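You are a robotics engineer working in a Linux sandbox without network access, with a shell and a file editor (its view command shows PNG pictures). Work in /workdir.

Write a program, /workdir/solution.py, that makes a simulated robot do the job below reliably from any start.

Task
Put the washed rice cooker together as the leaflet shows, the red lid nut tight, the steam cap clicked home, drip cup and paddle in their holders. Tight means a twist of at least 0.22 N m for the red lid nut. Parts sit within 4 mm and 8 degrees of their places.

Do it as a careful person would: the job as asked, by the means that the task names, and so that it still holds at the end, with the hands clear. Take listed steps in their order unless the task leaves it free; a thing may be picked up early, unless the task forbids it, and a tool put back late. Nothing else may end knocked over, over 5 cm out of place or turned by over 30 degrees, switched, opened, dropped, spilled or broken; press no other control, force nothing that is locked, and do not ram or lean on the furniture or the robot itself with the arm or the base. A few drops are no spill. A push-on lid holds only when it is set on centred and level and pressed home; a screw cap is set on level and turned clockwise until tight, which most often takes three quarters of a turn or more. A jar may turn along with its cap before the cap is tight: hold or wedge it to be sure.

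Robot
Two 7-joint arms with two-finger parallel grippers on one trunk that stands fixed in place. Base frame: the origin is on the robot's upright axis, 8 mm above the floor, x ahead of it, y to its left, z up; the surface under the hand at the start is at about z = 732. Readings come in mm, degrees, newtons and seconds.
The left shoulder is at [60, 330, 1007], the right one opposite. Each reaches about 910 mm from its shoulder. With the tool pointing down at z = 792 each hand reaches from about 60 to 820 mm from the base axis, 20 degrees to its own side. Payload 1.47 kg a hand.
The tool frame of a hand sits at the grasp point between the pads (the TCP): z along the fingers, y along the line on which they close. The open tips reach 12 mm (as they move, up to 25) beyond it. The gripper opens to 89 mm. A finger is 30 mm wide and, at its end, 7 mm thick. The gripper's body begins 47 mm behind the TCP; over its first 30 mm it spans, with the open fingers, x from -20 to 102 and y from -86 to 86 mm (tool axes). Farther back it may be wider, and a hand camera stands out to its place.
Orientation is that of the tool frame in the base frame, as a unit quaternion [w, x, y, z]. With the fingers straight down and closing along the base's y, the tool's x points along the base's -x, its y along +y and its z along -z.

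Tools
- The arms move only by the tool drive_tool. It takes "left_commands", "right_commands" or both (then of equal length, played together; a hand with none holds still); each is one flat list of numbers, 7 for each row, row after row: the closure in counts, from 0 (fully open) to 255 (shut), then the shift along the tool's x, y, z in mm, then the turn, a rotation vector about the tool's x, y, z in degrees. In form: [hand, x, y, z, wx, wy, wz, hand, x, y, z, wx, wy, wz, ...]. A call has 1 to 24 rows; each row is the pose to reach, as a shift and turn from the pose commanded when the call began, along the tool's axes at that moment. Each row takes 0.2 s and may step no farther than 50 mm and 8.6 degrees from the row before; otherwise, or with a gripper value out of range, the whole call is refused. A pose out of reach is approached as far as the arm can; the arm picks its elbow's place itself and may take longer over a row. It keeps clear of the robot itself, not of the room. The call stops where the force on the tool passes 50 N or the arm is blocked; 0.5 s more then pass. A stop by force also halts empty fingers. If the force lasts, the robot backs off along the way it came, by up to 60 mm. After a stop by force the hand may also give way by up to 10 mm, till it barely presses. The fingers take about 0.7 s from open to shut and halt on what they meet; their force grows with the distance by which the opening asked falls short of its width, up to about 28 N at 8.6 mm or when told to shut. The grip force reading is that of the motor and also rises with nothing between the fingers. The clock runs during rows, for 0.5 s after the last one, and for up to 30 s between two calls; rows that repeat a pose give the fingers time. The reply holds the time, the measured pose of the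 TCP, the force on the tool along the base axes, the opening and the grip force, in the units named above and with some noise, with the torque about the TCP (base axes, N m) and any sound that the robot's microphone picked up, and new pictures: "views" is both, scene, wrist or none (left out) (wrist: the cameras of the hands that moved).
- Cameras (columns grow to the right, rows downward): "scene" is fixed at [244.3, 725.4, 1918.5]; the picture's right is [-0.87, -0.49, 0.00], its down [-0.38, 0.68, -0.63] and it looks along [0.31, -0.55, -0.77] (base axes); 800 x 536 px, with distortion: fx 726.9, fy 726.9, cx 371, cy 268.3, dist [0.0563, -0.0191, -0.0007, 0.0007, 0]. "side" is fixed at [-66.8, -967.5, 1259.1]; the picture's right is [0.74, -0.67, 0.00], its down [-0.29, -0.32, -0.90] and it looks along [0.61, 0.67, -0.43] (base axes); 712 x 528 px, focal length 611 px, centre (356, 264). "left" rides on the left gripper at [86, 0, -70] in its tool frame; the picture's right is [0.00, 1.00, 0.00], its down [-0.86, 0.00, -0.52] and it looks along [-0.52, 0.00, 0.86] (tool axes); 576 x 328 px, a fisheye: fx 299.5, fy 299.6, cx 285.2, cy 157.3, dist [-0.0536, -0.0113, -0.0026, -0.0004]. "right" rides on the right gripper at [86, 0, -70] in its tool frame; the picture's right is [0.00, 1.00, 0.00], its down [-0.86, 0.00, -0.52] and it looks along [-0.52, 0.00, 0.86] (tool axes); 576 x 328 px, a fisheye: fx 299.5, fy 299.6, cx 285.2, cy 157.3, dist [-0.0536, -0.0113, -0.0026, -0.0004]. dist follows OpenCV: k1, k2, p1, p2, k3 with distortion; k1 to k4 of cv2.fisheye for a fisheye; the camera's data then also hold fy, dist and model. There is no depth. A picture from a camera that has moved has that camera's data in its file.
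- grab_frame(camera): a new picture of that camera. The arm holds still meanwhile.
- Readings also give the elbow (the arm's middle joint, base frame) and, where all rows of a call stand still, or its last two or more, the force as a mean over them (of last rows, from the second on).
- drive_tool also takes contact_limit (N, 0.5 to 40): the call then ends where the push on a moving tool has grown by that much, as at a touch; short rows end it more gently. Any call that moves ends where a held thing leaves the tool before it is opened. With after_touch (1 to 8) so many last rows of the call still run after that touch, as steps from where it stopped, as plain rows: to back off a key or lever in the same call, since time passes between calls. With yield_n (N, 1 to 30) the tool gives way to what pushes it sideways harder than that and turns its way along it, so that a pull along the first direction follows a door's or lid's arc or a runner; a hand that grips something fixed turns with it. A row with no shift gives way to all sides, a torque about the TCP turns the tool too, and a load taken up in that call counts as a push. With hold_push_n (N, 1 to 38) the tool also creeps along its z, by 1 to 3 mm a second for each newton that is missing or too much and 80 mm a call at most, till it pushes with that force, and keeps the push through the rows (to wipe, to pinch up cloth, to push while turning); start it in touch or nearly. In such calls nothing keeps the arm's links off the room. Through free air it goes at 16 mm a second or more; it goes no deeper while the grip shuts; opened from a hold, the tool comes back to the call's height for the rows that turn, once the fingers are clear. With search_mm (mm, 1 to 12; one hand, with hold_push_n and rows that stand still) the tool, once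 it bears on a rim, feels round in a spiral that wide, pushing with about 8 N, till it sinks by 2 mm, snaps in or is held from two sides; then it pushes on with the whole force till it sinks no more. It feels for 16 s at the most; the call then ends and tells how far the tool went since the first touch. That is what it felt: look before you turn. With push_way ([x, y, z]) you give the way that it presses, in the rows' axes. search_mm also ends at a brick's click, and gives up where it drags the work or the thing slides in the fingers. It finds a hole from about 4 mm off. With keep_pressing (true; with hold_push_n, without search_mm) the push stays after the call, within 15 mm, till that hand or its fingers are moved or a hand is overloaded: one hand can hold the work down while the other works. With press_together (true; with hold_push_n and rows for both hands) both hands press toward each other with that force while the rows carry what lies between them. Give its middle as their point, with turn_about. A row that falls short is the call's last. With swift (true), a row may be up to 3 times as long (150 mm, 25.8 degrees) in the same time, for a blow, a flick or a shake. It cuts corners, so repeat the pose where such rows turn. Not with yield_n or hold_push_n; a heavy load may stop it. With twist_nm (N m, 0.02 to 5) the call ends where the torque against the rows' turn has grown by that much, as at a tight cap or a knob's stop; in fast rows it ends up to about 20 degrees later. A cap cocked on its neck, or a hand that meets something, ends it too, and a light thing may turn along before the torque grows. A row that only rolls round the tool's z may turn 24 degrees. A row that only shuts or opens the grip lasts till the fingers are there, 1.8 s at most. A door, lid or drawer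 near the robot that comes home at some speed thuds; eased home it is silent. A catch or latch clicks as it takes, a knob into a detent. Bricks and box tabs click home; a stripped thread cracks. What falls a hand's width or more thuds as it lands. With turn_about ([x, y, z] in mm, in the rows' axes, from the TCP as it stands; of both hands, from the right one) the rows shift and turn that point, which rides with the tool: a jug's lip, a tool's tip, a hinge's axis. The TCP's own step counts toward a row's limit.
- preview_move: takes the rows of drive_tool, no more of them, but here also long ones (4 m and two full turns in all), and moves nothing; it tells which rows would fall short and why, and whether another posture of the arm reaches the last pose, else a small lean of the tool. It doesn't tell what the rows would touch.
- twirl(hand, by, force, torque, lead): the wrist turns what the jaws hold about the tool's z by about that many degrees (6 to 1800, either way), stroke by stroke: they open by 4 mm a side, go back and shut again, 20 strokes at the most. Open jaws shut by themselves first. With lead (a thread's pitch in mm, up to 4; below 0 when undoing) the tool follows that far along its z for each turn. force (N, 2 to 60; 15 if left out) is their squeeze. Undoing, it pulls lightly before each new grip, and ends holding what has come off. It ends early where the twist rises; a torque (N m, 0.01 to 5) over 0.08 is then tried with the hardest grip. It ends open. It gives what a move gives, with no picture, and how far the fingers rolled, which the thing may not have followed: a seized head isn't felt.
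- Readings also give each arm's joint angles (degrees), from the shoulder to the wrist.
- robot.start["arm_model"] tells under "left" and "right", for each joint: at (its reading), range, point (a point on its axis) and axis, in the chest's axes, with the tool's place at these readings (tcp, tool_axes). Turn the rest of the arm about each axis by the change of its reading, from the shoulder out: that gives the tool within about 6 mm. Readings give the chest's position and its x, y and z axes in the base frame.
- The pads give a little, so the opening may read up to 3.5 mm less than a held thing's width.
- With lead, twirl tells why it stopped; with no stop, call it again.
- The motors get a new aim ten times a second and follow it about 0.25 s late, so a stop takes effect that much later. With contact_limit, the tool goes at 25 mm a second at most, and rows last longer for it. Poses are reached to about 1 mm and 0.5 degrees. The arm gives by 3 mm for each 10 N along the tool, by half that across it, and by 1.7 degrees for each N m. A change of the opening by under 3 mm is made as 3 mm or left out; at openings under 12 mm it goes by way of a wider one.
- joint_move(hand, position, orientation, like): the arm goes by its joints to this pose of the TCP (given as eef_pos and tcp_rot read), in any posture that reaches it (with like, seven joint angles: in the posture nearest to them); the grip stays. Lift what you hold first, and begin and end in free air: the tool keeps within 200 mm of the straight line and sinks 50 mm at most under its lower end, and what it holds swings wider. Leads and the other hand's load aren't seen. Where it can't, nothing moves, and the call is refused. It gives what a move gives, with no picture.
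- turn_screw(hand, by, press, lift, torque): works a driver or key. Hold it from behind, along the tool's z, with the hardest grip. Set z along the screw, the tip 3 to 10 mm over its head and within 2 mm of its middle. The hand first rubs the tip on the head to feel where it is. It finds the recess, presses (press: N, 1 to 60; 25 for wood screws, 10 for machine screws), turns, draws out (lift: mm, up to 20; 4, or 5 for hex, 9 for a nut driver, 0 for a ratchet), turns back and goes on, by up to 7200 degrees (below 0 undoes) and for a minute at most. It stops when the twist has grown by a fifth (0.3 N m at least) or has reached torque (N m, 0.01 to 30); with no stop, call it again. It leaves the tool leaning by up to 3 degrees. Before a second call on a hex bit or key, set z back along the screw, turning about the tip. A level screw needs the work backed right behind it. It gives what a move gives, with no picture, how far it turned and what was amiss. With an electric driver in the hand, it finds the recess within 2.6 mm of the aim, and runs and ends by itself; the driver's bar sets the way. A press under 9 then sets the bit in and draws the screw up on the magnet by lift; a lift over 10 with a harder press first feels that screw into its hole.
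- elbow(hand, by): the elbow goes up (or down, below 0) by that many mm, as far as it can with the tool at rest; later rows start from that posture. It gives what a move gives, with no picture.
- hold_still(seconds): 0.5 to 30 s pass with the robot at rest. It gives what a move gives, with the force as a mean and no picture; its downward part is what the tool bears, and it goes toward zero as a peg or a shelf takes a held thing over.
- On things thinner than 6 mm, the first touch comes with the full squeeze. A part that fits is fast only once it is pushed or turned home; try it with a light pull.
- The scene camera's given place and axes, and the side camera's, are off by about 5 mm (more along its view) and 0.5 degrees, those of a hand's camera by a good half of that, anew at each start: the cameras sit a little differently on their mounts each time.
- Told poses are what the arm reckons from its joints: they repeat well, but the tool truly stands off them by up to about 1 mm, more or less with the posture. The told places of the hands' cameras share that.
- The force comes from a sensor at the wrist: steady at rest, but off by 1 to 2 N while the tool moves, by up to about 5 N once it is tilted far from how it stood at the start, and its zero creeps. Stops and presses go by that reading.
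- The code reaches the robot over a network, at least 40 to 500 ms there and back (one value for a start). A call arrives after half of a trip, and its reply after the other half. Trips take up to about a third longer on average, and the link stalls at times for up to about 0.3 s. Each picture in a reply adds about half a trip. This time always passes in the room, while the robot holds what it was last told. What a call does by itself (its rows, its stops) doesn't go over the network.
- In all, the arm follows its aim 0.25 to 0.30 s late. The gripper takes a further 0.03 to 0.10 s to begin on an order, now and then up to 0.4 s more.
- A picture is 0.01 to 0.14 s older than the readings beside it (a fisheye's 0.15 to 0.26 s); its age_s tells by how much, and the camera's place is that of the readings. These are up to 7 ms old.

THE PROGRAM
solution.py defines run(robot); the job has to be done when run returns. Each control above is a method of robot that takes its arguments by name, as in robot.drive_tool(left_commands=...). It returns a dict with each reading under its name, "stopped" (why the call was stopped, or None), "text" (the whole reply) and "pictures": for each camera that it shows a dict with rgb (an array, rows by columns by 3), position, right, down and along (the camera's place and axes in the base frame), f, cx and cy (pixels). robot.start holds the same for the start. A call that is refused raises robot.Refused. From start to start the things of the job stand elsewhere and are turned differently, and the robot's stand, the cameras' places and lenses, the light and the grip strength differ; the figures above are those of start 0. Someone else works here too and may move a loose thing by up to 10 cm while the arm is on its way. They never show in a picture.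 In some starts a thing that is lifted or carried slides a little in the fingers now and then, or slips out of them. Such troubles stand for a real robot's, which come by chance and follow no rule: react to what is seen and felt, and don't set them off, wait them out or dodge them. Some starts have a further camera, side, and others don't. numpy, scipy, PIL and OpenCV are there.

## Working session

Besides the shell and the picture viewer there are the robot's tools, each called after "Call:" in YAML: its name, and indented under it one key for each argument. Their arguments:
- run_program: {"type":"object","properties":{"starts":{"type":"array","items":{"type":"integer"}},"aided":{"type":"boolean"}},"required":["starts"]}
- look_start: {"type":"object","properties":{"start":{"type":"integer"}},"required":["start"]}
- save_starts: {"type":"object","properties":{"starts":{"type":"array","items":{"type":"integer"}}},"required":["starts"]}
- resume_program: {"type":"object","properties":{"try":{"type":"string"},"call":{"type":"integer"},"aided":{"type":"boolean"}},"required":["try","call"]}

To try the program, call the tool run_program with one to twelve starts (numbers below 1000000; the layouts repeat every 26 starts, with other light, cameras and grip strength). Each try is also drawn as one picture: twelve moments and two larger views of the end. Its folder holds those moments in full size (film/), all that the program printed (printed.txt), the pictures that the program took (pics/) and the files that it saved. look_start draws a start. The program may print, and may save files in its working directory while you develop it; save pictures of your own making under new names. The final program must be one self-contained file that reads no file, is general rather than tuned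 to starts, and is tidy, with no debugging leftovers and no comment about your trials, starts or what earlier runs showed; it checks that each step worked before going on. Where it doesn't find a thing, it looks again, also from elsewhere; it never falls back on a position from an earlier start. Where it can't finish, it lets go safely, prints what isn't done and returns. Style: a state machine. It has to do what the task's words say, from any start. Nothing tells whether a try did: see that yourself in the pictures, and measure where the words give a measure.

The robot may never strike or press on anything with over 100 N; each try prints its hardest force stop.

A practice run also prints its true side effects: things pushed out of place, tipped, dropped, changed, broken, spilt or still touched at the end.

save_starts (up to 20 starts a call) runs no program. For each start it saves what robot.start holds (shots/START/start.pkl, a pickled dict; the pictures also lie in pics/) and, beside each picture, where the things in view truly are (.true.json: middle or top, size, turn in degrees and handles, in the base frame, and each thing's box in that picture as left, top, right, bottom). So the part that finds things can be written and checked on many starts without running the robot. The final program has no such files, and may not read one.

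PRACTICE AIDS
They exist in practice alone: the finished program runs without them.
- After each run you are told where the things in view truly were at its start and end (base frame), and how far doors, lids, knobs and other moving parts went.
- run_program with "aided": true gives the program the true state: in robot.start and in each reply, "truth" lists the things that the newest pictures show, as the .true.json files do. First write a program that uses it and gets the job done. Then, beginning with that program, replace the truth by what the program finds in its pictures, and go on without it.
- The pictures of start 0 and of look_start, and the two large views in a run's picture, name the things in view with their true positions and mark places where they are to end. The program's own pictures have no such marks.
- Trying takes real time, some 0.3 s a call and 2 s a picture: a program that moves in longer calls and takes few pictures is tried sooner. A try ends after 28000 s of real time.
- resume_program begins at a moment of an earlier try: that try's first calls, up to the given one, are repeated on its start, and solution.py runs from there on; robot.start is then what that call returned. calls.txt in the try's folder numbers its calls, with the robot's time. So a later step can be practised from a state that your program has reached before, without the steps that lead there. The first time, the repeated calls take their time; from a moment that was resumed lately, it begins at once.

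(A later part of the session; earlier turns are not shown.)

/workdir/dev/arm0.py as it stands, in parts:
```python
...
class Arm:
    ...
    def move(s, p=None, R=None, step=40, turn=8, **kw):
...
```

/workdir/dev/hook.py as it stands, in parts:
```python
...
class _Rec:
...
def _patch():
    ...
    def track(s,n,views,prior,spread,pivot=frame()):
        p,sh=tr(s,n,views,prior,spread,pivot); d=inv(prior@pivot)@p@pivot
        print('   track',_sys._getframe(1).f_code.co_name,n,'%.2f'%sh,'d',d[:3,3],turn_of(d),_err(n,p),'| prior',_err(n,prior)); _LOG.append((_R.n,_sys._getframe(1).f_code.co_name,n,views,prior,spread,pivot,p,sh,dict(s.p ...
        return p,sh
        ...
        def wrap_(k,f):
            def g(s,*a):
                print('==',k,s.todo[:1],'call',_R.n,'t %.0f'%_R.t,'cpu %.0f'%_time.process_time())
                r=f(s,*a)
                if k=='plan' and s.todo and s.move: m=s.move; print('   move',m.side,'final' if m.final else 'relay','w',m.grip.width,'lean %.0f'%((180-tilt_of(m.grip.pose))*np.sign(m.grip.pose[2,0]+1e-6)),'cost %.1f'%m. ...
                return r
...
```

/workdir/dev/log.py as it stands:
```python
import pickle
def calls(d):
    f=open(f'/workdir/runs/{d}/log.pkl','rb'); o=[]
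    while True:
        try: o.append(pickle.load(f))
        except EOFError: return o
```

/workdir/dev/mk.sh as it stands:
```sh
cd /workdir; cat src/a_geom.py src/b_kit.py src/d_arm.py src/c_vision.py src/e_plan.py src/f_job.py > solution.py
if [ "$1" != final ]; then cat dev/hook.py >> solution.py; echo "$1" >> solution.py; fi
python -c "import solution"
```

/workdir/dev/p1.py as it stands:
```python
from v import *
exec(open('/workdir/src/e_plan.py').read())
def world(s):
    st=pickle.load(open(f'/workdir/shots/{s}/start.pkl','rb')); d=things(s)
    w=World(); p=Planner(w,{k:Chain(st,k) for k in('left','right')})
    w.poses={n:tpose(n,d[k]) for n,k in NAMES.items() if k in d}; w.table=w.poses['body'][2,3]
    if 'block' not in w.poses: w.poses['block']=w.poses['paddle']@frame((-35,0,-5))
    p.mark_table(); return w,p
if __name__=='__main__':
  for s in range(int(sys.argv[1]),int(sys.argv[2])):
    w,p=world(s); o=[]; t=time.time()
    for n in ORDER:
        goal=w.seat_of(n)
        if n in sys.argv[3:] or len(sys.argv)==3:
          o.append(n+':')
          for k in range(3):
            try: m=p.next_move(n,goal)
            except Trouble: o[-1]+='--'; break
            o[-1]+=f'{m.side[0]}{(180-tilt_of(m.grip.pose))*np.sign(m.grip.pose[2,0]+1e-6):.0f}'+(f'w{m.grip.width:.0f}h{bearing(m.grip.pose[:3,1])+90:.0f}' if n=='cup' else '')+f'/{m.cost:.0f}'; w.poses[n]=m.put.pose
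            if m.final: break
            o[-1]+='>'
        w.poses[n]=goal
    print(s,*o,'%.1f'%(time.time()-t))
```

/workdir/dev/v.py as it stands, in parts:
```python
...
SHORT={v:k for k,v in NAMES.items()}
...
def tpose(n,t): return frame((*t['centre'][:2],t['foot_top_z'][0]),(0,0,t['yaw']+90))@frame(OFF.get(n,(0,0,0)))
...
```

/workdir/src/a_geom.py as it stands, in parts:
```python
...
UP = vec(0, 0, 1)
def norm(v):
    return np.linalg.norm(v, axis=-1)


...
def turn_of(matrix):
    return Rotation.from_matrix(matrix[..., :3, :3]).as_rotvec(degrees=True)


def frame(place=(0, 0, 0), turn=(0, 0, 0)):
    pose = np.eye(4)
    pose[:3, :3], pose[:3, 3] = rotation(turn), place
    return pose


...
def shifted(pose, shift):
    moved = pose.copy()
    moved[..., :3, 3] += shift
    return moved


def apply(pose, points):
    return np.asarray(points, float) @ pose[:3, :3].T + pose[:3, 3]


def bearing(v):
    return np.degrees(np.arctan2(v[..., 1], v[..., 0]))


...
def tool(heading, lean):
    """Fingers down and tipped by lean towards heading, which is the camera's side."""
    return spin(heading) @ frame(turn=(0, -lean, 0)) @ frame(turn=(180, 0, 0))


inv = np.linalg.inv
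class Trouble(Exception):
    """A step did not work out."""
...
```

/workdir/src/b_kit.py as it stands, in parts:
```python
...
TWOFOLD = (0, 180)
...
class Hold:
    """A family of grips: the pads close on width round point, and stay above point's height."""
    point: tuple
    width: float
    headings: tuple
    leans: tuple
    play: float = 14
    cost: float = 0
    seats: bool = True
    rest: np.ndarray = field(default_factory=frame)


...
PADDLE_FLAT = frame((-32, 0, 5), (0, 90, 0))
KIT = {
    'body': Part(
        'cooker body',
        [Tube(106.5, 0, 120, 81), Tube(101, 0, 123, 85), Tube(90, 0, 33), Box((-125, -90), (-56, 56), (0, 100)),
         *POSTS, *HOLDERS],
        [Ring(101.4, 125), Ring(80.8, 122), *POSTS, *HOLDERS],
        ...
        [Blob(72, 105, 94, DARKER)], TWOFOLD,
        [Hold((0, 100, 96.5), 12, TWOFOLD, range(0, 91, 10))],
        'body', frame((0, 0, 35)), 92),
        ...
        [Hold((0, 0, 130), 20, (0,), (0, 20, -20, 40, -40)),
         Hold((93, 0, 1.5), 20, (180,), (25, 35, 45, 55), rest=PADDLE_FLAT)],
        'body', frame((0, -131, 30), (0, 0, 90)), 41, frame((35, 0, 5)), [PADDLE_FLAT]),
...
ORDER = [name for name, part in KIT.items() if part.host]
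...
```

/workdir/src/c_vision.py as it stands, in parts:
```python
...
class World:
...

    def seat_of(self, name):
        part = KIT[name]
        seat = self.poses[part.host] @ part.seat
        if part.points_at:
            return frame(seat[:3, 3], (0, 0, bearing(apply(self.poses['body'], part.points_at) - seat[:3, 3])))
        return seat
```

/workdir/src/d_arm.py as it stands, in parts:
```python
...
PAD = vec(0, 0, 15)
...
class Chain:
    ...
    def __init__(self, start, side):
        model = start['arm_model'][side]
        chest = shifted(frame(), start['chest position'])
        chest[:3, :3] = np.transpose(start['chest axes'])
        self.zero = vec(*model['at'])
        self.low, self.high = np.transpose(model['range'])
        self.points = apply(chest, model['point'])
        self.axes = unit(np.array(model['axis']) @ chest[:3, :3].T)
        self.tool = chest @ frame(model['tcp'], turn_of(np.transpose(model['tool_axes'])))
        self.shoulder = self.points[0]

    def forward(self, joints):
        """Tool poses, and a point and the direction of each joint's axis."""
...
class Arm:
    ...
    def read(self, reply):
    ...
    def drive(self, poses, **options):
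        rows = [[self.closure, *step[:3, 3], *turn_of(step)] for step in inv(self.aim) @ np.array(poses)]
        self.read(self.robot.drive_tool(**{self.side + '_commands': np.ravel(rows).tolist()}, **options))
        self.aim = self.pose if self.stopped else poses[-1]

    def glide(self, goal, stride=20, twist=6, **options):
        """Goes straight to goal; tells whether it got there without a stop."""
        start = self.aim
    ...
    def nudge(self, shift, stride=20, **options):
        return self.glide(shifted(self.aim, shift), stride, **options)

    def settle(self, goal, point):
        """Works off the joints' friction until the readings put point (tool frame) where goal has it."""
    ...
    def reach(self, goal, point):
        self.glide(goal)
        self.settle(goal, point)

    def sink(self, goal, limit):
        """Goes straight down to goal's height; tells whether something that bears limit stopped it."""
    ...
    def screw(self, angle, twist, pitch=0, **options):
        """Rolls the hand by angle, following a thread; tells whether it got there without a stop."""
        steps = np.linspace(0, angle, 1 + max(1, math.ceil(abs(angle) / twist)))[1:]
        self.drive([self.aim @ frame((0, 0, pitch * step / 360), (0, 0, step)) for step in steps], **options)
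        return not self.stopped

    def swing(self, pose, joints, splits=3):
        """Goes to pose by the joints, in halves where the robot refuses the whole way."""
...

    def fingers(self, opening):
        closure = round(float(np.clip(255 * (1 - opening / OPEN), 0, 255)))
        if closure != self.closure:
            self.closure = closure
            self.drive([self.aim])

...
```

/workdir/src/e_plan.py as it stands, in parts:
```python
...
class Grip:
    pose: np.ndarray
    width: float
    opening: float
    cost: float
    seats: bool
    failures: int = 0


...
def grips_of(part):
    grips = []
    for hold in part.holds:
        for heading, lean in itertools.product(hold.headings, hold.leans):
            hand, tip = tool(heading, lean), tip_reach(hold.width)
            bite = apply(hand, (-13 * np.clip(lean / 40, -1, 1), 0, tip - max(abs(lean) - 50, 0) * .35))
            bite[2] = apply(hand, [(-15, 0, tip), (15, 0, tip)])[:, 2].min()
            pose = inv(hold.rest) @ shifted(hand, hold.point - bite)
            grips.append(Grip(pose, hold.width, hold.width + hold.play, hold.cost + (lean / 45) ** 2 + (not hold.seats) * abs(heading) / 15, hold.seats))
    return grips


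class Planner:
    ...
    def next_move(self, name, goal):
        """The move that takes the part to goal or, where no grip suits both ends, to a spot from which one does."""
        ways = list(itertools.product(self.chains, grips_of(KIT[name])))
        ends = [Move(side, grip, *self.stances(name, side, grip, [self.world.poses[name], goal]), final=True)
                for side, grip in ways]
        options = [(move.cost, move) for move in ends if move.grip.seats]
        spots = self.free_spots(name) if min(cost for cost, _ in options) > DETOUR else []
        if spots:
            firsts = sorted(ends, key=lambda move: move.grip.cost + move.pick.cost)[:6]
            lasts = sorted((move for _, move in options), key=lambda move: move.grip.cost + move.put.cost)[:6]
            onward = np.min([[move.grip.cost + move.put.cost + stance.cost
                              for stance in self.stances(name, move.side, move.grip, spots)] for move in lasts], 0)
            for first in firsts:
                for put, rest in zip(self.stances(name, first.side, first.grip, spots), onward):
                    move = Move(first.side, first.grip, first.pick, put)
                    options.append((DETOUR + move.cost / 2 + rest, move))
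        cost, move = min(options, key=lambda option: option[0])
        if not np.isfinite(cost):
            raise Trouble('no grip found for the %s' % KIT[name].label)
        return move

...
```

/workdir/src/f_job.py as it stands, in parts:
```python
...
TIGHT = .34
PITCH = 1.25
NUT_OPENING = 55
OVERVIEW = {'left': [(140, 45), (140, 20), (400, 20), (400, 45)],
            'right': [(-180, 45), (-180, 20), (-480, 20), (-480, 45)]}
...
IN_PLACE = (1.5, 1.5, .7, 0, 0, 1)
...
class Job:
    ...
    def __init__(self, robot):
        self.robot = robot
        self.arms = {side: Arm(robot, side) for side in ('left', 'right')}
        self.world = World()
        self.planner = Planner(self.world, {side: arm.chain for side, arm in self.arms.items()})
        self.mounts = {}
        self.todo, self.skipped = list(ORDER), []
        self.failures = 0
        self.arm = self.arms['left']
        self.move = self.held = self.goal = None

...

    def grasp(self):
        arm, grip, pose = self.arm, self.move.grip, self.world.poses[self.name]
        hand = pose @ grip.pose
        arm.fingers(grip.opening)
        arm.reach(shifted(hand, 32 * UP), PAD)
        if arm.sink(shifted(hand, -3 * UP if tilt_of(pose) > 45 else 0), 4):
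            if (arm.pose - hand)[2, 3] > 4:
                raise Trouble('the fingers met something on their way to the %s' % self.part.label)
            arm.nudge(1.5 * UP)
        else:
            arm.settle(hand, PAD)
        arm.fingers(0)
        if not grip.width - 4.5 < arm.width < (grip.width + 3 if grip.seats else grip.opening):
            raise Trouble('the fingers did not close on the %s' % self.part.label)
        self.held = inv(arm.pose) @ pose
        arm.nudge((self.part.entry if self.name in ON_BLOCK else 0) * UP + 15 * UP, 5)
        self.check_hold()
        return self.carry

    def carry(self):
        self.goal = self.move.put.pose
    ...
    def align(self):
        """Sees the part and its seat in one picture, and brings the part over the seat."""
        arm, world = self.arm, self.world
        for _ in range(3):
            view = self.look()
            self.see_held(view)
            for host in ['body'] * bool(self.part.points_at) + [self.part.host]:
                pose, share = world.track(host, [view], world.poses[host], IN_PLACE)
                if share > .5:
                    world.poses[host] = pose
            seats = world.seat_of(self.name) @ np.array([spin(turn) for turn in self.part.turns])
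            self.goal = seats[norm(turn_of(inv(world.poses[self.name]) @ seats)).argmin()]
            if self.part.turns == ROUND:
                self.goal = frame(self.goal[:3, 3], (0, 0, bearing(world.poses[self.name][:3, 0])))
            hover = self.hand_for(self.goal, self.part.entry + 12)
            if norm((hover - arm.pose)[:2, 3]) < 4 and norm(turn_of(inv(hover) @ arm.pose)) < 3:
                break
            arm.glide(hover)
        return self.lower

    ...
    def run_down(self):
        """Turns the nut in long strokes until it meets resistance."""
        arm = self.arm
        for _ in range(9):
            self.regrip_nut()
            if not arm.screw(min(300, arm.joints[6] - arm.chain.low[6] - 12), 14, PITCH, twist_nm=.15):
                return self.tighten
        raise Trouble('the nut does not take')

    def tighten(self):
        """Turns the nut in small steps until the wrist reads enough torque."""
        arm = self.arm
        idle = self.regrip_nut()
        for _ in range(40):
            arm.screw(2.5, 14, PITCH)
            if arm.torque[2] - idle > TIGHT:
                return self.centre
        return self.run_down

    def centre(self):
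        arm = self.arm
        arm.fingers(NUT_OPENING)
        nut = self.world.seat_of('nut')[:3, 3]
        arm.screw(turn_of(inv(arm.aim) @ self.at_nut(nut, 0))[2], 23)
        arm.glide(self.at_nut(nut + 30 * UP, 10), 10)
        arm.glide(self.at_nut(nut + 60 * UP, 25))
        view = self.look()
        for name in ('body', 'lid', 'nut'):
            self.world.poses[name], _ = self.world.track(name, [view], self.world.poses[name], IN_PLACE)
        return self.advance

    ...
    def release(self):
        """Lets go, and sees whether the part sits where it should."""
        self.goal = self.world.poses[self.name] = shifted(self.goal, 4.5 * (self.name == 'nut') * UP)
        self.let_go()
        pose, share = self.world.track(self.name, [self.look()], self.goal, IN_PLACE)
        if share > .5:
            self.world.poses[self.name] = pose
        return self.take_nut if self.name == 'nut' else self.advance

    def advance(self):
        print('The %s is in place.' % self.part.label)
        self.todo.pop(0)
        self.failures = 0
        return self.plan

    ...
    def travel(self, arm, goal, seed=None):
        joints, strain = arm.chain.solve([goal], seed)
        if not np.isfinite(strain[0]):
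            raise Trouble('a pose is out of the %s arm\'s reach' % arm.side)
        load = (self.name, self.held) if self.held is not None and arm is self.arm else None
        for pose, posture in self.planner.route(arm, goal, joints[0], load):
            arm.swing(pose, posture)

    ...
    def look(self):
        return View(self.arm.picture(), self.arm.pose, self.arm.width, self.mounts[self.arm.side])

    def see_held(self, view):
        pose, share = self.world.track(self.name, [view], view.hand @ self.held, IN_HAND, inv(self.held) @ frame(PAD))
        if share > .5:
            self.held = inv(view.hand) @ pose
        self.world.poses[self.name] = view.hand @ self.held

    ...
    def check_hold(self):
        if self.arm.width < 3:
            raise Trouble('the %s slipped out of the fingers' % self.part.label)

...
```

```bash
cd /workdir && grep '^   track\|find body' runs/017_start19/printed.txt | cut -c1-170; cd dev; cat > t2.py <<'E'
from v import *
from log import calls
C=calls('017_start19'); T={}
for i,(k,kw,r) in enumerate(C):
    if isinstance(r,dict) and 'truth' in r and r.get('pictures'):
        T.update({SHORT[t['name']]:t for t in r['truth'] if t['name'] in SHORT})
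        if i>24: print(i,*[f"{n} {tpose(n,T[n])[:2,3]-tpose('body',T['body'])[:2,3]}" for n in ('pot','insert','gasket','plate','lid','nut') if norm(tpose(n,T[n])[:2,3]-tpose('body',T['body'])[:2,3])<20])
print(tpose('body',T['body'])[:3,3], T['body'])
E
python t2.py
```

```text
   find body 0.52 err [ 0.7  1.6 -0.1] yaw 0.2 tilt 0.0/0
   track approach pot 0.93 d [-0.1 -1.3  0.1] [0.  0.  0.1] err [ 0.2  0.7 -1.3] yaw -0.3 tilt 0.0/0 | prior err [ 0.2  2.  -1.3] yaw -0.3 tilt 0.0/0
   track see_held pot 0.92 d [-0.2 -0.2 -0.3] [1.6 0.1 1. ] err [-0.2  0.5 -0.9] yaw -0.3 tilt 1.9/2 | prior err [-1.3 -1.4  2.2] yaw -0.8 tilt 0.2/2
   track align body 0.57 d [-0.5 -0.2  0. ] [-0.  -0.   0.1] err [ 0.1  1.5 -0.8] yaw 0.3 tilt 0.0/0 | prior err [ 0.7  1.6 -0.8] yaw 0.2 tilt 0.0/0
   track release pot 0.89 d [0.1 0.1 0.3] [ 0.  -0.  -0.3] err [ 0.1  0.6 -1.1] yaw -0.0 tilt 0.0/0 | prior err [ 0.   0.5 -1.3] yaw 0.3 tilt 0.0/0
   track approach insert 0.91 d [ 0.7 -1.7  0.6] [ 0.   0.  -0.1] err [ 0.2  0.6 -0.7] yaw -0.0 tilt 0.0/0 | prior err [-0.5  2.4 -1.3] yaw -0.0 tilt 0.0/0
   track see_held insert 0.88 d [-0.6 -0.  -0.6] [ 0.5 -0.2  0.1] err [-0.3 -0.3 -0.4] yaw -0.0 tilt 0.5/0 | prior err [ 0.5 -0.4 -0.9] yaw -0.0 tilt 0.0/0
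   track align pot 0.89 d [ 0.  -0.1  0.5] [ 0. -0.  0.] err [ 0.1  0.4 -0.5] yaw 0.0 tilt 0.0/0 | prior err [ 0.1  0.6 -1.1] yaw -0.0 tilt 0.0/0
   track release insert 0.88 d [ 1.2  0.7 -0.4] [ 0. -0. -0.] err [ 0.2  0.2 -1. ] yaw -0.0 tilt 0.0/0 | prior err [-0.9 -0.6 -0.5] yaw -0.0 tilt 0.0/0
   track approach gasket 0.89 d [-1.6 -2.   0.1] [-0. -0.  0.] err [-0.   1.1 -1.2] yaw -0.0 tilt 0.0/0 | prior err [ 1.6  3.1 -1.3] yaw -0.0 tilt 0.0/0
   track see_held gasket 0.84 d [ 1.9 -0.7  1.2] [-0.3 -0.1 -0.6] err [-0.2  0.2 -1.1] yaw -0.0 tilt 0.4/0 | prior err [-2.7 -1.3 -1. ] yaw -0.0 tilt 0.0/0
   track align pot 0.77 d [-0.4  1.4  0.3] [-0.  -0.  -0.4] err [-0.   1.9 -0.3] yaw -0.3 tilt 0.0/0 | prior err [ 0.1  0.4 -0.5] yaw 0.0 tilt 0.0/0
   track release gasket 0.81 d [ 0.3  0.7 -0.8] [-0. -0. -0.] err [-0.   1.6 -1.1] yaw -0.0 tilt 0.0/0 | prior err [-0.   0.9 -0.3] yaw -0.0 tilt 0.0/0
   track approach plate 0.85 d [-1.4 -1.2  1.1] [ 0.  -0.  -0.6] err [0.6 1.1 0.2] yaw -0.6 tilt 0.0/0 | prior err [ 2.   2.4 -0.8] yaw 0.1 tilt 0.0/0
   track see_held plate 0.83 d [-1.2 -0.3 -0.6] [ 0.6  1.  -0.4] err [-0.6  0.1 -0.6] yaw -0.5 tilt 1.0/0 | prior err [ 0.7 -0.2 -0.6] yaw -1.1 tilt 0.1/0
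   track align body 0.92 d [ 1.  -1.4  0.3] [0. 0. 0.] err [ 0.8 -0.1 -0.5] yaw 0.3 tilt 0.0/0 | prior err [ 0.1  1.5 -0.8] yaw 0.3 tilt 0.0/0
   track align gasket 0.00 d [0. 0. 0.] [-0. -0.  0.] err [-0.   1.6 -1.1] yaw -0.0 tilt 0.0/0 | prior err [-0.   1.6 -1.1] yaw -0.0 tilt 0.0/0
   track release plate 0.69 d [1.1 0.6 0.8] [ 0.  0. -0.] err [ 0.5  0.9 -0.2] yaw -0.7 tilt 0.0/0 | prior err [-0.8  0.5 -1. ] yaw -0.7 tilt 0.0/0
   track approach lid 0.98 d [-1.6 -3.1  0.8] [-0.  -0.  -0.1] err [-0.3 -0.9 -0.5] yaw -0.4 tilt 0.0/0 | prior err [ 1.3  2.2 -1.3] yaw -0.2 tilt 0.0/0
   track see_held lid 0.90 d [-0.1 -0.3 -0.5] [0.2 0.1 0.4] err [-0.7 -0.8 -0.1] yaw -0.1 tilt 0.2/0 | prior err [-1.  -0.3 -0.7] yaw 0.3 tilt 0.1/0
   track align plate 0.40 d [-1.5 -1.  -0. ] [ 0. -0.  0.] err [-1.2  0.2 -0.2] yaw -0.7 tilt 0.0/0 | prior err [ 0.5  0.9 -0.2] yaw -0.7 tilt 0.0/0
   track release lid 0.92 d [-1.4 -0.1 -0.1] [-0.  -0.  -0.2] err [-0.2 -0.8 -0.4] yaw 0.1 tilt 0.0/0 | prior err [ 1.2 -1.  -0.3] yaw 0.3 tilt 0.0/0
   track approach nut 0.90 d [ 0.  -2.1  0.2] [ 0.  0. -0.] err [-0.2  0.6 -1.1] yaw 0.0 tilt 0.0/0 | prior err [-0.2  2.7 -1.3] yaw 0.0 tilt 0.0/0
   track approach nut 0.05 d [ 0.4  0.1 -0. ] [-0.  0. -0.] err [73.2 59.7 -1.1] yaw 0.0 tilt 0.0/0 | prior err [72.8 59.6 -1.1] yaw 0.0 tilt 0.0/0
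   track approach nut 0.90 d [ 0.6 -1.7  0.3] [-0.  0. -0.] err [-0.4  0.1 -2. ] yaw 0.0 tilt 0.0/0 | prior err [-1.   1.8 -2.2] yaw 0.0 tilt 0.0/0
   track see_held nut 0.87 d [-0.  -0.1 -1.5] [0. 0. 0.] err [-0.7  0.1 -1.1] yaw 0.0 tilt 0.1/0 | prior err [-0.4  0.1 -2.6] yaw 0.0 tilt 0.2/0
   track align lid 0.91 d [ 0.   1.1 -0.1] [ 0.  -0.   0.1] err [ 0.1  0.2 -0.5] yaw 0.3 tilt 0.0/0 | prior err [-0.2 -0.8 -0.4] yaw 0.1 tilt 0.0/0
   track release nut 0.95 d [-0.7 -0.8  0.2] [ 0. -0. -0.] err [-0.4  0.3 -0.8] yaw 0.0 tilt 0.0/0 | prior err [ 0.1  1.2 -1. ] yaw 0.0 tilt 0.0/0
28
37 pot [2.13 3.08]
49 pot [0.13 1.08]
53 pot [0.13 1.08]
70 pot [0.13 1.08] insert [0.13 2.08]
78 pot [0.13 1.08] insert [1.13 2.08]
83 pot [0.13 1.08] insert [1.13 2.08]
93 pot [0.13 1.08] insert [1.13 2.08] gasket [3.13 3.08]
106 pot [0.13 1.08] insert [1.13 2.08] gasket [0.13 2.08]
111 pot [0.13 1.08] insert [1.13 2.08] gasket [0.13 2.08]
125 pot [0.13 1.08] insert [1.13 2.08] gasket [0.13 2.08] plate [-0.19  2.89]
137 pot [0.13 1.08] insert [1.13 2.08] gasket [0.13 2.08] plate [0.84 3.05]
141 pot [0.13 1.08] insert [1.13 2.08] gasket [0.13 2.08] plate [0.84 3.05]
155 pot [0.13 1.08] insert [1.13 2.08] gasket [0.13 2.08] plate [0.84 3.05] lid [2.13 4.08]
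175 pot [0.13 1.08] insert [1.13 2.08] gasket [0.13 3.08] plate [0.88 4.21] lid [0.13 5.08]
179 pot [0.13 1.08] insert [1.13 2.08] gasket [0.13 3.08] plate [0.88 4.21] lid [0.13 5.08]
195 pot [0.13 1.08] insert [1.13 2.08] gasket [0.13 3.08] plate [0.88 4.21] lid [0.13 5.08]
199 pot [0.13 1.08] insert [1.13 2.08] gasket [0.13 3.08] plate [0.88 4.21] lid [0.13 5.08]
202 pot [0.13 1.08] insert [1.13 2.08] gasket [0.13 3.08] plate [0.88 4.21] lid [0.13 5.08]
208 pot [0.13 1.08] insert [1.13 2.08] gasket [0.13 3.08] plate [0.88 4.21] lid [0.13 5.08]
227 pot [0.13 1.08] insert [1.13 2.08] gasket [0.13 3.08] plate [0.88 4.21] lid [0.13 5.08] nut [0.13 4.08]
242 pot [0.13 2.08] insert [1.13 3.08] gasket [0.13 3.08] plate [-0.12  4.21] lid [-0.87  5.08] nut [0.13 4.08]
[ 733.87 -211.08  750.  ] {'name': 'rice cooker body', 'centre': [726.0, -207.0, 824.0], 'size': [281.0, 231.0, 149.0], 'yaw': -101.0, 'tilt': 0, 'foot_top_z': [750.0, 899.0]}
```

```bash
cd /workdir && python - <<'E'
import re
def sub(f,a,b):
    s=open(f).read(); assert s.count(a)==1,(f,a,s.count(a)); open(f,'w').write(s.replace(a,b))
open('dev/ed.py','w').write('''def sub(f,a,b):
    f='/workdir/'+(f if '/' in f else 'src/'+[x for x in __import__('os').listdir('/workdir/src') if x[0]==f][0])
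    s=open(f).read(); assert s.count(a)==1,(f,a,s.count(a)); open(f,'w').write(s.replace(a,b))
def meth(f,name,new):
    """replace a method (4-space indented def) by new text"""
    import re
    f='/workdir/src/'+[x for x in __import__('os').listdir('/workdir/src') if x[0]==f][0]
    s=open(f).read(); m=re.findall(r'^    def %s\\(.*\\n(?:(?:        .*)?\\n)*'%name,s,re.M); assert len(m)==1,(name,len(m))
    old=m[0].rstrip('\\n')+'\\n'; new=new.strip('\\n')
    open(f,'w').write(s.replace(old,new+'\\n') if new else s.replace(old+'\\n',''))
''')
E
cd dev && python - <<'E'
from ed import *
sub('d',"        self.shoulder = self.points[0]\n","        self.shoulder = self.points[0]\n        self.roll_sense = round(self.axes[6] @ self.tool[:3, 2])\n")
sub('d',"    def fingers(self, opening):",'''    def ferry(self, pose, joints):
        """Goes the same way as swing, but starts and ends softly, so that a load is not shaken loose."""
        probe = self.chain.forward(np.linspace(self.joints, joints, 11))[0]
        steps = inv(probe[:-1]) @ probe[1:]
        count = 3 + 10 * max(norm(steps[:, :3, 3]).max() / 20, norm(turn_of(steps)).max() / 4.5)
        legs = math.ceil(count / 24)
        eased = np.sin(np.linspace(0, math.pi / 2, 1 + math.ceil(count / legs))[1:]) ** 2
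        start, ends = self.joints, (np.array([self.aim, pose]) - probe[[0, -1]])[:, :3, 3]
        for leg in range(legs):
            t = (leg + eased[:, None]) / legs
            self.drive(shifted(self.chain.forward(start + t * (joints - start))[0], np.c_[1 - t, t] @ ends))
            self.check_way()

    def check_way(self):
        if self.stopped:
            raise Trouble('the %s arm was stopped on its way: %s' % (self.side, self.stopped))

    def fingers(self, opening):''')
sub('d','''        self.aim = self.pose if self.stopped else pose
        if self.stopped:
            raise Trouble('the %s arm was stopped on its way: %s' % (self.side, self.stopped))
''','''        self.aim = self.pose if self.stopped else pose
        self.check_way()
''')
sub('b',"    seats: bool = True\n","    seats: bool = True\n    touches: bool = False\n")
sub('b',"Hold((0, 100, 96.5), 12, TWOFOLD, range(0, 91, 10))","Hold((0, 100, 94.3), 12, TWOFOLD, range(0, 91, 10), touches=True)")
sub('b',"(25, 35, 45, 55), rest=PADDLE_FLAT)","(25, 35, 45, 55), touches=True, rest=PADDLE_FLAT)")
sub('e','''    pose: np.ndarray
    width: float
    opening: float
    cost: float
    seats: bool
    failures: int = 0
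''','''    """The hand's pose in the frame of the part that it holds."""
    pose: np.ndarray
    hold: Hold
    cost: float

    @property
    def opening(self):
        return self.hold.width + self.hold.play
''')
sub('e',"Grip(pose, hold.width, hold.width + hold.play, hold.cost + (lean / 45) ** 2 + (not hold.seats) * abs(heading) / 15, hold.seats)","Grip(pose, hold, hold.cost + (lean / 45) ** 2 + (not hold.seats) * abs(heading) / 15)")
sub('e',"if move.grip.seats]","if move.grip.hold.seats]")
meth('c','seat_of','''
    def seat_of(self, name):
        """Where the part belongs. Parts with play in their host are drawn towards the body's axis."""
        part, body = KIT[name], self.poses['body']
        seat = self.poses[part.host] @ part.seat
        if part.host in ('pot', 'gasket'):
            seat[:2, 3] = (seat[:2, 3] + body[:2, 3]) / 2
        if part.points_at:
            return frame(seat[:3, 3], (0, 0, bearing(apply(body, part.points_at) - seat[:3, 3])))
        return seat
''')
sub('f','''            for host in ['body'] * bool(self.part.points_at) + [self.part.host]:
                pose, share = world.track(host, [view], world.poses[host], IN_PLACE)
                if share > .5:
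                    world.poses[host] = pose
''','''            self.see_cooker(view, self.part.host)
''')
meth('f','grasp','''
    def grasp(self):
        arm, grip, pose = self.arm, self.move.grip, self.world.poses[self.name]
        hand, hold = pose @ grip.pose, grip.hold
        arm.fingers(grip.opening)
        arm.reach(shifted(hand, 32 * UP), PAD)
        if not arm.sink(shifted(hand, -8 * hold.touches * UP), 4):
            arm.settle(hand, PAD)
        elif (arm.pose - hand)[2, 3] > 4:
            raise Trouble('the fingers met something on their way to the %s' % self.part.label)
        elif self.name != 'pot':
            arm.nudge(1.5 * UP)
        arm.fingers(0)
        if not hold.width - 4.5 < arm.width < (hold.width + 3 if hold.seats else grip.opening):
            raise Trouble('the fingers did not close on the %s' % self.part.label)
        self.held = inv(arm.pose) @ pose
        arm.nudge(50 * UP, 4)
        self.check_hold()
        return self.carry
''')
sub('f',"            arm.swing(pose, posture)","            (arm.ferry if load else arm.swing)(pose, posture)")
sub('f',"    def see_held(self, view):",'''    def see_cooker(self, view, name):
        """Places the cooker as this view sees it, then one of its parts on it; tells whether that part was seen."""
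        poses = self.world.poses
        pose, share = self.world.track('body', [view], poses['body'], IN_PLACE)
        if share > .5:
            correction = pose @ inv(poses['body'])
            poses.update({fitted: correction @ poses[fitted] for fitted in ['body'] + self.done})
        if name != 'body':
            pose, share = self.world.track(name, [view], poses[name], IN_PLACE)
            if share > .5:
                poses[name] = pose
        return share > .5

    def see_held(self, view):''')
sub('f',"self.todo, self.skipped = list(ORDER), []","self.todo, self.done = list(ORDER), []")
sub('f',"        self.todo.pop(0)\n","        self.done.append(self.todo.pop(0))\n")
sub('f','''        pose, share = self.world.track(self.name, [self.look()], self.goal, IN_PLACE)
        if share > .5:
            self.world.poses[self.name] = pose
        return self.take_nut''','''        self.see_cooker(self.look(), self.name)
        return self.take_nut''')
sub('f',"arm.screw(min(300, arm.joints[6] - arm.chain.low[6] - 12), 14, PITCH, twist_nm=.15)","arm.screw(STROKE, 12, PITCH, twist_nm=.15)")
sub('f',"for _ in range(9):\n            self.regrip_nut()","for _ in range(10):\n            self.regrip_nut(STROKE / 2)")
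sub('f',"idle = self.regrip_nut()","idle = self.regrip_nut(0)")
sub('f',"PITCH = 1.25\n","PITCH = 1.25\nSTROKE = 240\n")
meth('f','regrip_nut','''
    def regrip_nut(self, back):
        """Opens, unwinds the wrist by whole flats to about back and shuts; gives the open hand's torque reading."""
        arm = self.arm
        arm.fingers(NUT_OPENING)
        arm.screw(-60 * round((arm.chain.roll_sense * arm.joints[6] + back) / 60), 23)
        place = (*self.world.poses['body'][:2, 3], self.world.seat_of('nut')[2, 3] + 30)
        arm.reach(shifted(tool(bearing(arm.pose[:3, 0]), 0), place), PAD)
        idle = arm.torque[2]
        arm.fingers(0)
        return idle
''')
sub('f','''        for name in ('body', 'lid', 'nut'):
            self.world.poses[name], _ = self.world.track(name, [view], self.world.poses[name], IN_PLACE)
''','''        self.world.poses['nut'] = self.world.seat_of('nut')
        self.see_cooker(view, 'lid')
        self.world.poses['nut'] = self.world.seat_of('nut')
''')
sub('dev/hook.py',"m.grip.width","m.grip.hold.width")
sub('dev/p1.py',"m.grip.width","m.grip.hold.width")
E
cd .. && bash dev/mk.sh
```

```text
(no output)
```

Call:
run_program:
  starts: [19,23,2,9]
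  aided: true

```text
start 19: the program ran to its end; ended at 836 s after 495 calls; force stops 0; side effects: none; picture: runs/020_start19/film.png
truly, at the start (base frame, mm): rice cooker body middle [726.0, -207.0, 824.0], turned -101.0 degrees; inner pot middle [887.0, 74.0, 806.0], turned -84.0 degrees; steaming insert middle [658.0, 47.0, 781.0], turned -87.0 degrees; grey sealing gasket middle [578.0, -445.0, 757.0], turned -102.0 degrees; steel pressure plate middle [811.0, -477.0, 776.0], turned -100.0 degrees; cream lid shell middle [599.0, -671.0, 770.0], turned -106.0 degrees; pressure weight middle [703.0, 209.0, 763.0], turned -125.0 degrees; red float pin middle [675.0, 329.0, 770.0], turned -101.0 degrees; drip cup middle [859.0, -625.0, 774.0], turned -94.0 degrees; rice paddle middle [743.0, 290.0, 837.0], turned -101.0 degrees; red lid nut middle [551.0, 178.0, 762.0], turned -75.0 degrees; black steam cap middle [672.0, 284.0, 773.0], turned -101.0 degrees
truly, at the end (base frame, mm): rice cooker body middle [726.0, -207.0, 824.0], turned -101.0 degrees; inner pot middle [735.0, -210.0, 841.0], turned -101.0 degrees; steaming insert middle [735.0, -210.0, 820.0], turned -108.0 degrees; grey sealing gasket middle [734.0, -209.0, 880.0], turned -83.0 degrees; steel pressure plate middle [744.0, -210.0, 907.0], turned -102.0 degrees; cream lid shell middle [735.0, -208.0, 910.0], turned -102.0 degrees; pressure weight middle [785.0, -220.0, 931.0], turned -168.0 degrees; red float pin middle [759.0, -159.0, 909.0], turned -147.0 degrees; drip cup middle [859.0, -625.0, 774.0], turned -94.0 degrees; rice paddle middle [763.0, 26.0, 755.0], turned -151.0 degrees; red lid nut middle [735.0, -208.0, 926.0], turned -131.0 degrees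; black steam cap middle [736.0, -261.0, 915.0], turned -72.0 degrees; draining block middle [709.0, 296.0, 771.0], turned -101.0 degrees
------------------------------------------------------------------------------------------------------------------------------------------------------------------------------------------------------------------------------------------------------------------------------------------------------------------------------------------------------------------------------------------------------------------------------------------------------------------------------------------------------------------------------------------------------------------------------------------------------------------------------------------------------------------------------------------------------------------------------------------------------------------------------------------------------------------------------------------------------------------------------------------------------------------------------------------------------------------------------------------------------------------------------------------------------------------------------------------------------------------------------------------------------------------------------------------------------------------------------------------------------------------------------------------------------------------------------------------------------------------------------------------------------------------------------------------------------------------------------------------------------------------------------------------------------------------------------------------------------------------------------------------------------------------------------------------------------------------------------------------------------------------------------------------------------------------------------------------------------------------------------------------------------------------------------------------------------------------------------------------------------------------------------------------------------------------------------------------------------------------------------------------------------------------------------------------------------------------------------------------------------------------------------------------------------------------------------------------------------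---------------------------------------------------------------------------------------------------------------------------------------------------------------------------------------------------------------------------------------------

start 23: the program ran to its end; ended at 738 s after 454 calls; force stops 0; side effects: none; picture: runs/020_start23/film.png
truly, at the start (base frame, mm): rice cooker body middle [679.0, -32.0, 818.0], turned -85.0 degrees; inner pot middle [917.0, 228.0, 800.0], turned -57.0 degrees; steaming insert middle [524.0, 192.0, 775.0], turned -96.0 degrees; grey sealing gasket middle [581.0, -308.0, 751.0], turned -91.0 degrees; steel pressure plate middle [887.0, -272.0, 770.0], turned -85.0 degrees; cream lid shell middle [706.0, -535.0, 764.0], turned -95.0 degrees; pressure weight middle [665.0, 384.0, 757.0], turned -76.0 degrees; red float pin middle [479.0, 455.0, 764.0], turned -87.0 degrees; drip cup middle [845.0, -442.0, 768.0], turned -63.0 degrees; rice paddle middle [554.0, 434.0, 831.0], turned -87.0 degrees; red lid nut middle [657.0, 278.0, 756.0], turned -69.0 degrees; black steam cap middle [486.0, 411.0, 766.0], turned -87.0 degrees
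truly, at the end (base frame, mm): rice cooker body middle [679.0, -32.0, 818.0], turned -85.0 degrees; inner pot middle [689.0, -33.0, 835.0], turned -87.0 degrees; steaming insert middle [692.0, -35.0, 814.0], turned -139.0 degrees; grey sealing gasket middle [689.0, -34.0, 874.0], turned -69.0 degrees; steel pressure plate middle [698.0, -33.0, 901.0], turned -85.0 degrees; cream lid shell middle [689.0, -34.0, 904.0], turned -85.0 degrees; pressure weight middle [741.0, -29.0, 925.0], turned -117.0 degrees; red float pin middle [696.0, 19.0, 903.0], turned -147.0 degrees; drip cup middle [678.0, 93.0, 818.0], turned -86.0 degrees; rice paddle middle [698.0, -169.0, 856.0], turned 5.0 degrees; red lid nut middle [689.0, -34.0, 920.0], turned -107.0 degrees; black steam cap middle [705.0, -85.0, 909.0], turned 139.0 degrees; draining block middle [520.0, 432.0, 765.0], turned -87.0 degrees
------------------------------------------------------------------------------------------------------------------------------------------------------------------------------------------------------------------------------------------------------------------------------------------------------------------------------------------------------------------------------------------------------------------------------------------------------------------------------------------------------------------------------------------------------------------------------------------------------------------------------------------------------------------------------------------------------------------------------------------------------------------------------------------------------------------------------------------------------------------------------------------------------------------------------------------------------------------------------------------------------------------------------------------------------------------------------------------------------------------------------------------------------------------------------------------------------------------------------------------------------------------------------------------------------------------------------------------------------------------------------------------------------------------------------------------------------------------------------------------------------------------------------------------------------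---------------------------------------------------------------------------------------------------------------------------------------------------------------------------------------------------------------------------------------------------------------------------------------------------------------------------------------------------------------------------------------------------------------------------------------------------------------------------------------------------------------------------------------------------------------------------------------------------------------------------------------------------------------------------------------------------------------------------------------------------------------------------------------------------------------------------------------------------------------------------------------------------------------------------------------------------------------------------------------------------------------------------------------------

start 2: the program ran to its end; ended at 1051 s after 643 calls; force stops 0; side effects: none; picture: runs/020_start2/film.png
truly, at the start (base frame, mm): rice cooker body middle [662.0, -161.0, 810.0], turned -97.0 degrees; inner pot middle [917.0, 109.0, 791.0], turned -78.0 degrees; steaming insert middle [692.0, 68.0, 766.0], turned -97.0 degrees; grey sealing gasket middle [506.0, -419.0, 742.0], turned -106.0 degrees; steel pressure plate middle [810.0, -452.0, 762.0], turned -97.0 degrees; cream lid shell middle [584.0, -659.0, 755.0], turned -93.0 degrees; pressure weight middle [755.0, 161.0, 748.0], turned -107.0 degrees; red float pin middle [622.0, 324.0, 755.0], turned -78.0 degrees; drip cup middle [768.0, -633.0, 759.0], turned -79.0 degrees; rice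 paddle middle [699.0, 315.0, 823.0], turned -78.0 degrees; red lid nut middle [555.0, 138.0, 747.0], turned -66.0 degrees; black steam cap middle [636.0, 281.0, 758.0], turned -78.0 degrees
truly, at the end (base frame, mm): rice cooker body middle [662.0, -161.0, 810.0], turned -97.0 degrees; inner pot middle [670.0, -165.0, 826.0], turned -96.0 degrees; steaming insert middle [670.0, -165.0, 805.0], turned -103.0 degrees; grey sealing gasket middle [669.0, -166.0, 865.0], turned -83.0 degrees; steel pressure plate middle [679.0, -166.0, 893.0], turned -97.0 degrees; cream lid shell middle [670.0, -164.0, 895.0], turned -98.0 degrees; pressure weight middle [720.0, -171.0, 916.0], turned -131.0 degrees; red float pin middle [689.0, -114.0, 894.0], turned -115.0 degrees; drip cup middle [688.0, -37.0, 809.0], turned 83.0 degrees; rice paddle middle [653.0, -299.0, 848.0], turned -8.0 degrees; red lid nut middle [669.0, -165.0, 911.0], turned -99.0 degrees; black steam cap middle [675.0, -218.0, 900.0], turned -130.0 degrees
--------------------------------------------------------------------------------------------------------------------------------------------------------------------------------------------------------------------------------------------------------------------------------------------------------------------------------------------------------------------------------------------------------------------------------------------------------------------------------------------------------------------------------------------------------------------------------------------------------------------------------------------------------------------------------------------------------------------------------------------------------------------------------------------------------------------------------------------------------------------------------------------------------------------------------------------------------------------------------------------------------------------------------------------------------------------------------------------------------------------------------------------------------------------------------------------------------------------------------------------------------------------------------------------------------------------------------------------------------------------------------------------------------------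-------------------------------------------------------------------------------------------------------------------------------------------------------------------------------------------------------------------------------------------------------------------------------------------------------------------------------------------------------------------------------------------------------------------------------------------------------------------------------------------------------------------------------------------------------------------------------------------------------------------------------------------------------------------------------------------------------------------------------------------------------------------------------------------------------------------------------------------------------------------------------------------------------------------------------------------------------------------------------------------------------------------------------------------------------------------------------------------------------------------------------------------------------------------------------------

start 9: the program ran to its end; ended at 34 s after 24 calls; force stops 0; side effects: none; picture: runs/020_start9/film.png
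truly, at the start (base frame, mm): rice cooker body middle [655.0, 2.0, 822.0], turned -81.0 degrees; inner pot middle [830.0, 288.0, 804.0], turned -85.0 degrees; steaming insert middle [613.0, 243.0, 779.0], turned -93.0 degrees; grey sealing gasket middle [618.0, -267.0, 755.0], turned -88.0 degrees; steel pressure plate middle [822.0, -257.0, 774.0], turned -85.0 degrees; cream lid shell middle [652.0, -493.0, 768.0], turned -56.0 degrees; pressure weight middle [467.0, 221.0, 761.0], turned -104.0 degrees; red float pin middle [549.0, 529.0, 768.0], turned -87.0 degrees; drip cup middle [870.0, -419.0, 772.0], turned -99.0 degrees; rice paddle middle [624.0, 508.0, 835.0], turned -87.0 degrees; red lid nut middle [450.0, 307.0, 759.0], turned -95.0 degrees; black steam cap middle [557.0, 484.0, 770.0], turned -87.0 degrees
truly, at the end (base frame, mm): rice cooker body middle [655.0, 2.0, 822.0], turned -81.0 degrees; inner pot middle [830.0, 288.0, 804.0], turned -85.0 degrees; steaming insert middle [613.0, 243.0, 779.0], turned -93.0 degrees; grey sealing gasket middle [618.0, -267.0, 755.0], turned -88.0 degrees; steel pressure plate middle [822.0, -257.0, 774.0], turned -85.0 degrees; cream lid shell middle [652.0, -493.0, 768.0], turned -56.0 degrees; pressure weight middle [467.0, 221.0, 761.0], turned -104.0 degrees; red float pin middle [549.0, 529.0, 768.0], turned -87.0 degrees; drip cup middle [870.0, -419.0, 772.0], turned -99.0 degrees; rice paddle middle [624.0, 508.0, 835.0], turned -87.0 degrees; red lid nut middle [450.0, 307.0, 759.0], turned -95.0 degrees; black steam cap middle [557.0, 484.0, 770.0], turned -87.0 degrees; draining block middle [590.0, 506.0, 769.0], turned -87.0 degrees
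------------------------------------------------------------------------------------------------------------------------------------------------------------------------------------------------------------------------------------------------------------------------------------------------------------------------------------------------------------------------------------------------------------------------------------------------------------------------------------------------------------------------------------------------------------------------------------------------------------------------------------------------------------------------------------------------------------------------------------------------------------------------------------------------------------------------------------------------------------------------------------------------------------------------------------------------------------------------------------------------------------------------------------------------------------------------------------------------------------------------------------------------------------------------------------------------------------------------------------------------------------------------------------------------------------------------------------------------------------------------------------------------------------------------------------------------------------------------------------------------------------------------------------------------------------------------------------------------------------------------------------------------------------------------------------------------------------------------------------------------------------------------------------------------------------------------------------------------------------------------------------------------------------------------------------------------------------------------------------------------------------------------------------------------------------------------------------------------------------------------------------------------------------------------------------------------------------------------------------------------------------------------------------------------------------------------------------------------------------------------------------------------------------------------------------------------------------------------------------------------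---------------------------------------------------------------------------------------------------
```

```bash
cd /workdir && grep 'find\|not found' runs/020_start9/printed.txt; awk '/== plan \[.paddle/{p=1} p' runs/020_start19/printed.txt | grep -v '^--' | cut -c1-200 | head -70
```

```text
   find gasket 0.71 err [-0.1  0.1 -1.3] yaw -0.0 tilt 0.0/0
   find lid 0.97 err [-0.6  0.1  2. ] yaw 0.1 tilt 0.0/0
   find pot 0.92 err [0.9 1.3 0.7] yaw 0.4 tilt 0.0/0
   find body 0.61 err [ 1.4  1.  -0. ] yaw -0.4 tilt 0.0/0
   find insert 0.70 err [ 1.7  1.3 -1.5] yaw 0.0 tilt 0.0/0
   find plate 0.83 err [-0.1 -0.5 -0. ] yaw -0.4 tilt 0.0/0
   find nut 0.68 err [1.1 1.3 0.1] yaw 0.0 tilt 0.0/0
   find pin 0.55 err [ 1.2  2.5 -0.8] yaw -0.0 tilt 0.0/0
   find weight 0.66 err [-0.7  1.5 -3. ] yaw -0.0 tilt 0.0/0
   find cup 0.30 err [-201.4  104.3   -1.3] yaw 47.1 tilt 0.0/0
not found ['drip cup']
== plan ['paddle'] call 454 t 762 cpu 20
      .455 r J [-20 -39  -1 138   0  60  -1]  [ 400.8 -459.9 1080.2] F [ 0.1 -0.2 -0.4] T0.02 w 40.0 
   move left relay w 20 lean -45 cost 4.5 [  8.  27.   1. 108.  84.   1.  94.] [ 48.  47.  -2.  89. -60.  51. 120.]
== approach ['paddle'] call 455 t 767 cpu 21
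      .456 l [ 0.  0.  0.  0. -0. -0. -0.]  [ 400.4  459.7 1080.3] F [ 0.3 -0.2  0.3] T0.03 w 88.3 
      .457 l J [  7  16   0 117  56   4 121]  [703.2 300.2 950.6] F [0.3 0.1 1.2] T0.01 w 88.3 
   track approach paddle 0.72 d [ 0.5 -2.4 -0.3] [-0.  -0.  -0.1] err [ 1.3 -0.4 -0.1] yaw -0.3 tilt 0.0/1 | prior err [0.9 2.1 0.1] yaw -0.3 tilt 0.0/1
== grasp ['paddle'] call 459 t 773 cpu 21
      .460 l [157.   0.  -0.  -0.  -0.  -0.   0.]  [703.1 300.2 950.6] F [ 0.6 -0.2  1.3] T0.04 w 34.3 
      .461 l [157.    8.7  -2.3  35.    0.   -0.    0. ]  [720.7 294.2 920. ] F [ 0.1 -0.1  1. ] T0.04 w 34.3 
      .462 l [157.    0.5   0.1   0.1  -0.    0.   -0. ]  [720.3 294.6 919.7] F [ 0.  -0.2  0.8] T0.05 w 34.3 
      .463 l [157.   28.4   0.   28.4   0.    0.   -0. ] {'contact_limit': 4} [720.8 294.3 879.6] F [ 0.2 -0.3  1. ] T0.04 w 34.3 
      .464 l [157.   -4.2   0.   -4.7  -0.    0.   -0. ]  [719.  294.5 884.8] F [0.  0.1 0.9] T0.01 w 34.3 
      .465 l [157.   -1.7   0.1  -0.6   0.    0.   -0. ]  [720.9 295.2 886.8] F [0.  0.3 0.8] T-0.01 w 34.3 
      .466 l [157.   -0.1  -0.4  -0.4  -0.    0.   -0. ]  [720.2 293.7 887.1] F [0.4 0.  1. ] T0.01 w 34.3 
      .467 l [157.   -0.1   0.4  -0.1   0.    0.   -0. ]  [721.2 295.7 887. ] F [0.5 0.3 0.9] T-0.02 w 34.3 
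      .468 l [157.    0.   -0.7  -0.4   0.   -0.   -0. ]  [720.5 294.4 887.2] F [ 0.4 -0.2  0.7] T0.03 w 34.3 
      .469 l [255.   0.   0.   0.   0.  -0.  -0.]  [720.3 294.1 888.2] F [0.4 0.1 0.9] T0.00 w 20.5 
      .470 l [255.  -35.4  -0.  -35.4   0.   -0.   -0. ]  [720.1 294.1 937.5] F [ 0.4 -0.2  0.4] T0.02 w 20.5 
== carry ['paddle'] call 470 t 792 cpu 21
      .471 l [ 255.    42.9 -283.4    7.5   23.2   15.5   77.5]  [672.2  65.9 915.3] F [0.3 0.  0.7] T-0.01 w 0.0 stopped in row 14 (left hand): the held thing left the tool; the comma
Trouble: the left arm was stopped on its way: stopped in row 14 (left hand): the held thing left the tool; the commanded pose is now the measured one
== recover ['paddle'] call 471 t 795 cpu 21
      .472 l [157.   0.   0.   0.   0.   0.   0.]  [672.6  66.2 915.7] F [ 0.4 -0.2  0.9] T0.01 w 34.0 
      .473 l [157.  -18.5  14.1 -42.    0.    0.   -0. ]  [672.3  66.3 963.8] F [ 0.3 -0.2  0.1] T0.00 w 34.0 
== plan ['paddle'] call 473 t 799 cpu 21
   move left relay w 20 lean -45 cost 4.5 [  8.  27.   1. 108.  83.   1.  95.] [ 48.  47.  -2.  89. -60.  51. 120.]
== approach ['paddle'] call 473 t 799 cpu 22
      .474 l [0. 0. 0. 0. 0. 0. 0.]  [672.1  65.8 963.5] F [ 0.5 -0.1  0.6] T0.00 w 88.8 
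      .475 l J [  8  16  -1 117  55   4 122]  [703.9 296.3 950.2] F [0.1 0.2 0.9] T0.00 w 88.8 
   track approach paddle 0.00 d [-0. -0.  0.] [ 0. -0.  0.] err [-18.7 263.6  81.9] yaw 49.7 tilt 0.0/88 | prior err [-18.7 263.6  81.9] yaw 49.7 tilt 0.0/88
== search ['paddle'] call 477 t 805 cpu 22
      .478 l J [ 11   6   0 113 -18  24  25]  [ 680.6  217.4 1039.1] F [ 0.6 -0.4  0.8] T0.05 w 88.8 
      .481 l J [ -1   4  -1 116   5  21  -7]  [ 680.1  357.9 1038.9] F [-0.4 -0.3  1.1] T0.06 w 88.8 
   track search paddle 0.49 d [ 3.  -8.1 -0.1] [ 0.  -0.   2.3] err [-17.4 255.   81.8] yaw 52.0 tilt 0.0/88 | prior err [-18.7 263.6  81.9] yaw 49.7 tilt 0.0/88
Trouble: seen from above only
== recover ['paddle'] call 483 t 814 cpu 22
      .484 l [157.   0.   0.   0.   0.   0.   0.]  [ 679.7  360.1 1038.9] F [ 0.3 -0.7  0.9] T0.09 w 33.5 
      .485 l [157.   29.8   0.  -37.7   0.    0.    0. ]  [ 679.7  359.6 1086.8] F [0.4 0.  0.8] T0.02 w 33.5 
== plan ['paddle'] call 485 t 819 cpu 22
   move left relay w 20 lean -45 cost 4.5 [ 10.  27.   2. 108.  82.  -2.  99.] [ 48.  47.  -2.  89. -60.  51. 120.]
== approach ['paddle'] call 485 t 819 cpu 23
      .486 l [0. 0. 0. 0. 0. 0. 0.]  [ 679.7  359.5 1086.6] F [-0.1  0.   0.9] T0.02 w 88.3 
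      .487 l J [ 12  17  -4 118  50   1 131]  [703.8 288.1 949.8] F [0.1 0.1 1.5] T0.02 w 88.3 
   track approach paddle 0.00 d [-0. -0.  0.] [ 0. -0.  0.] err [-17.4 255.   81.8] yaw 52.0 tilt 0.0/88 | prior err [-17.4 255.   81.8] yaw 52.0 tilt 0.0/88
== search ['paddle'] call 489 t 826 cpu 23
      .490 l J [ 11   7   1 113 -18  24  26]  [ 680.5  210.9 1039.6] F [ 0.7 -0.1  0.9] T0.03 w 88.3 
      .493 l J [ -1   4  -1 117   4  21  -5]  [ 680.1  351.1 1038.9] F [0.6 0.1 1. ] T0.03 w 88.3 
   track search paddle 0.45 d [ 0.3 -2.8  0. ] [ 0.  -0.  -0.2] err [-17.5 252.2  81.8] yaw 51.7 tilt 0.0/88 | prior err [-17.4 255.   81.8] yaw 52.0 tilt 0.0/88
   find paddle 0.81 err [-0.6  1.4 -0.2] yaw 4.9 tilt 90.0/88
Trouble: moved
END todo ['paddle', 'cup'] t 835.4
```

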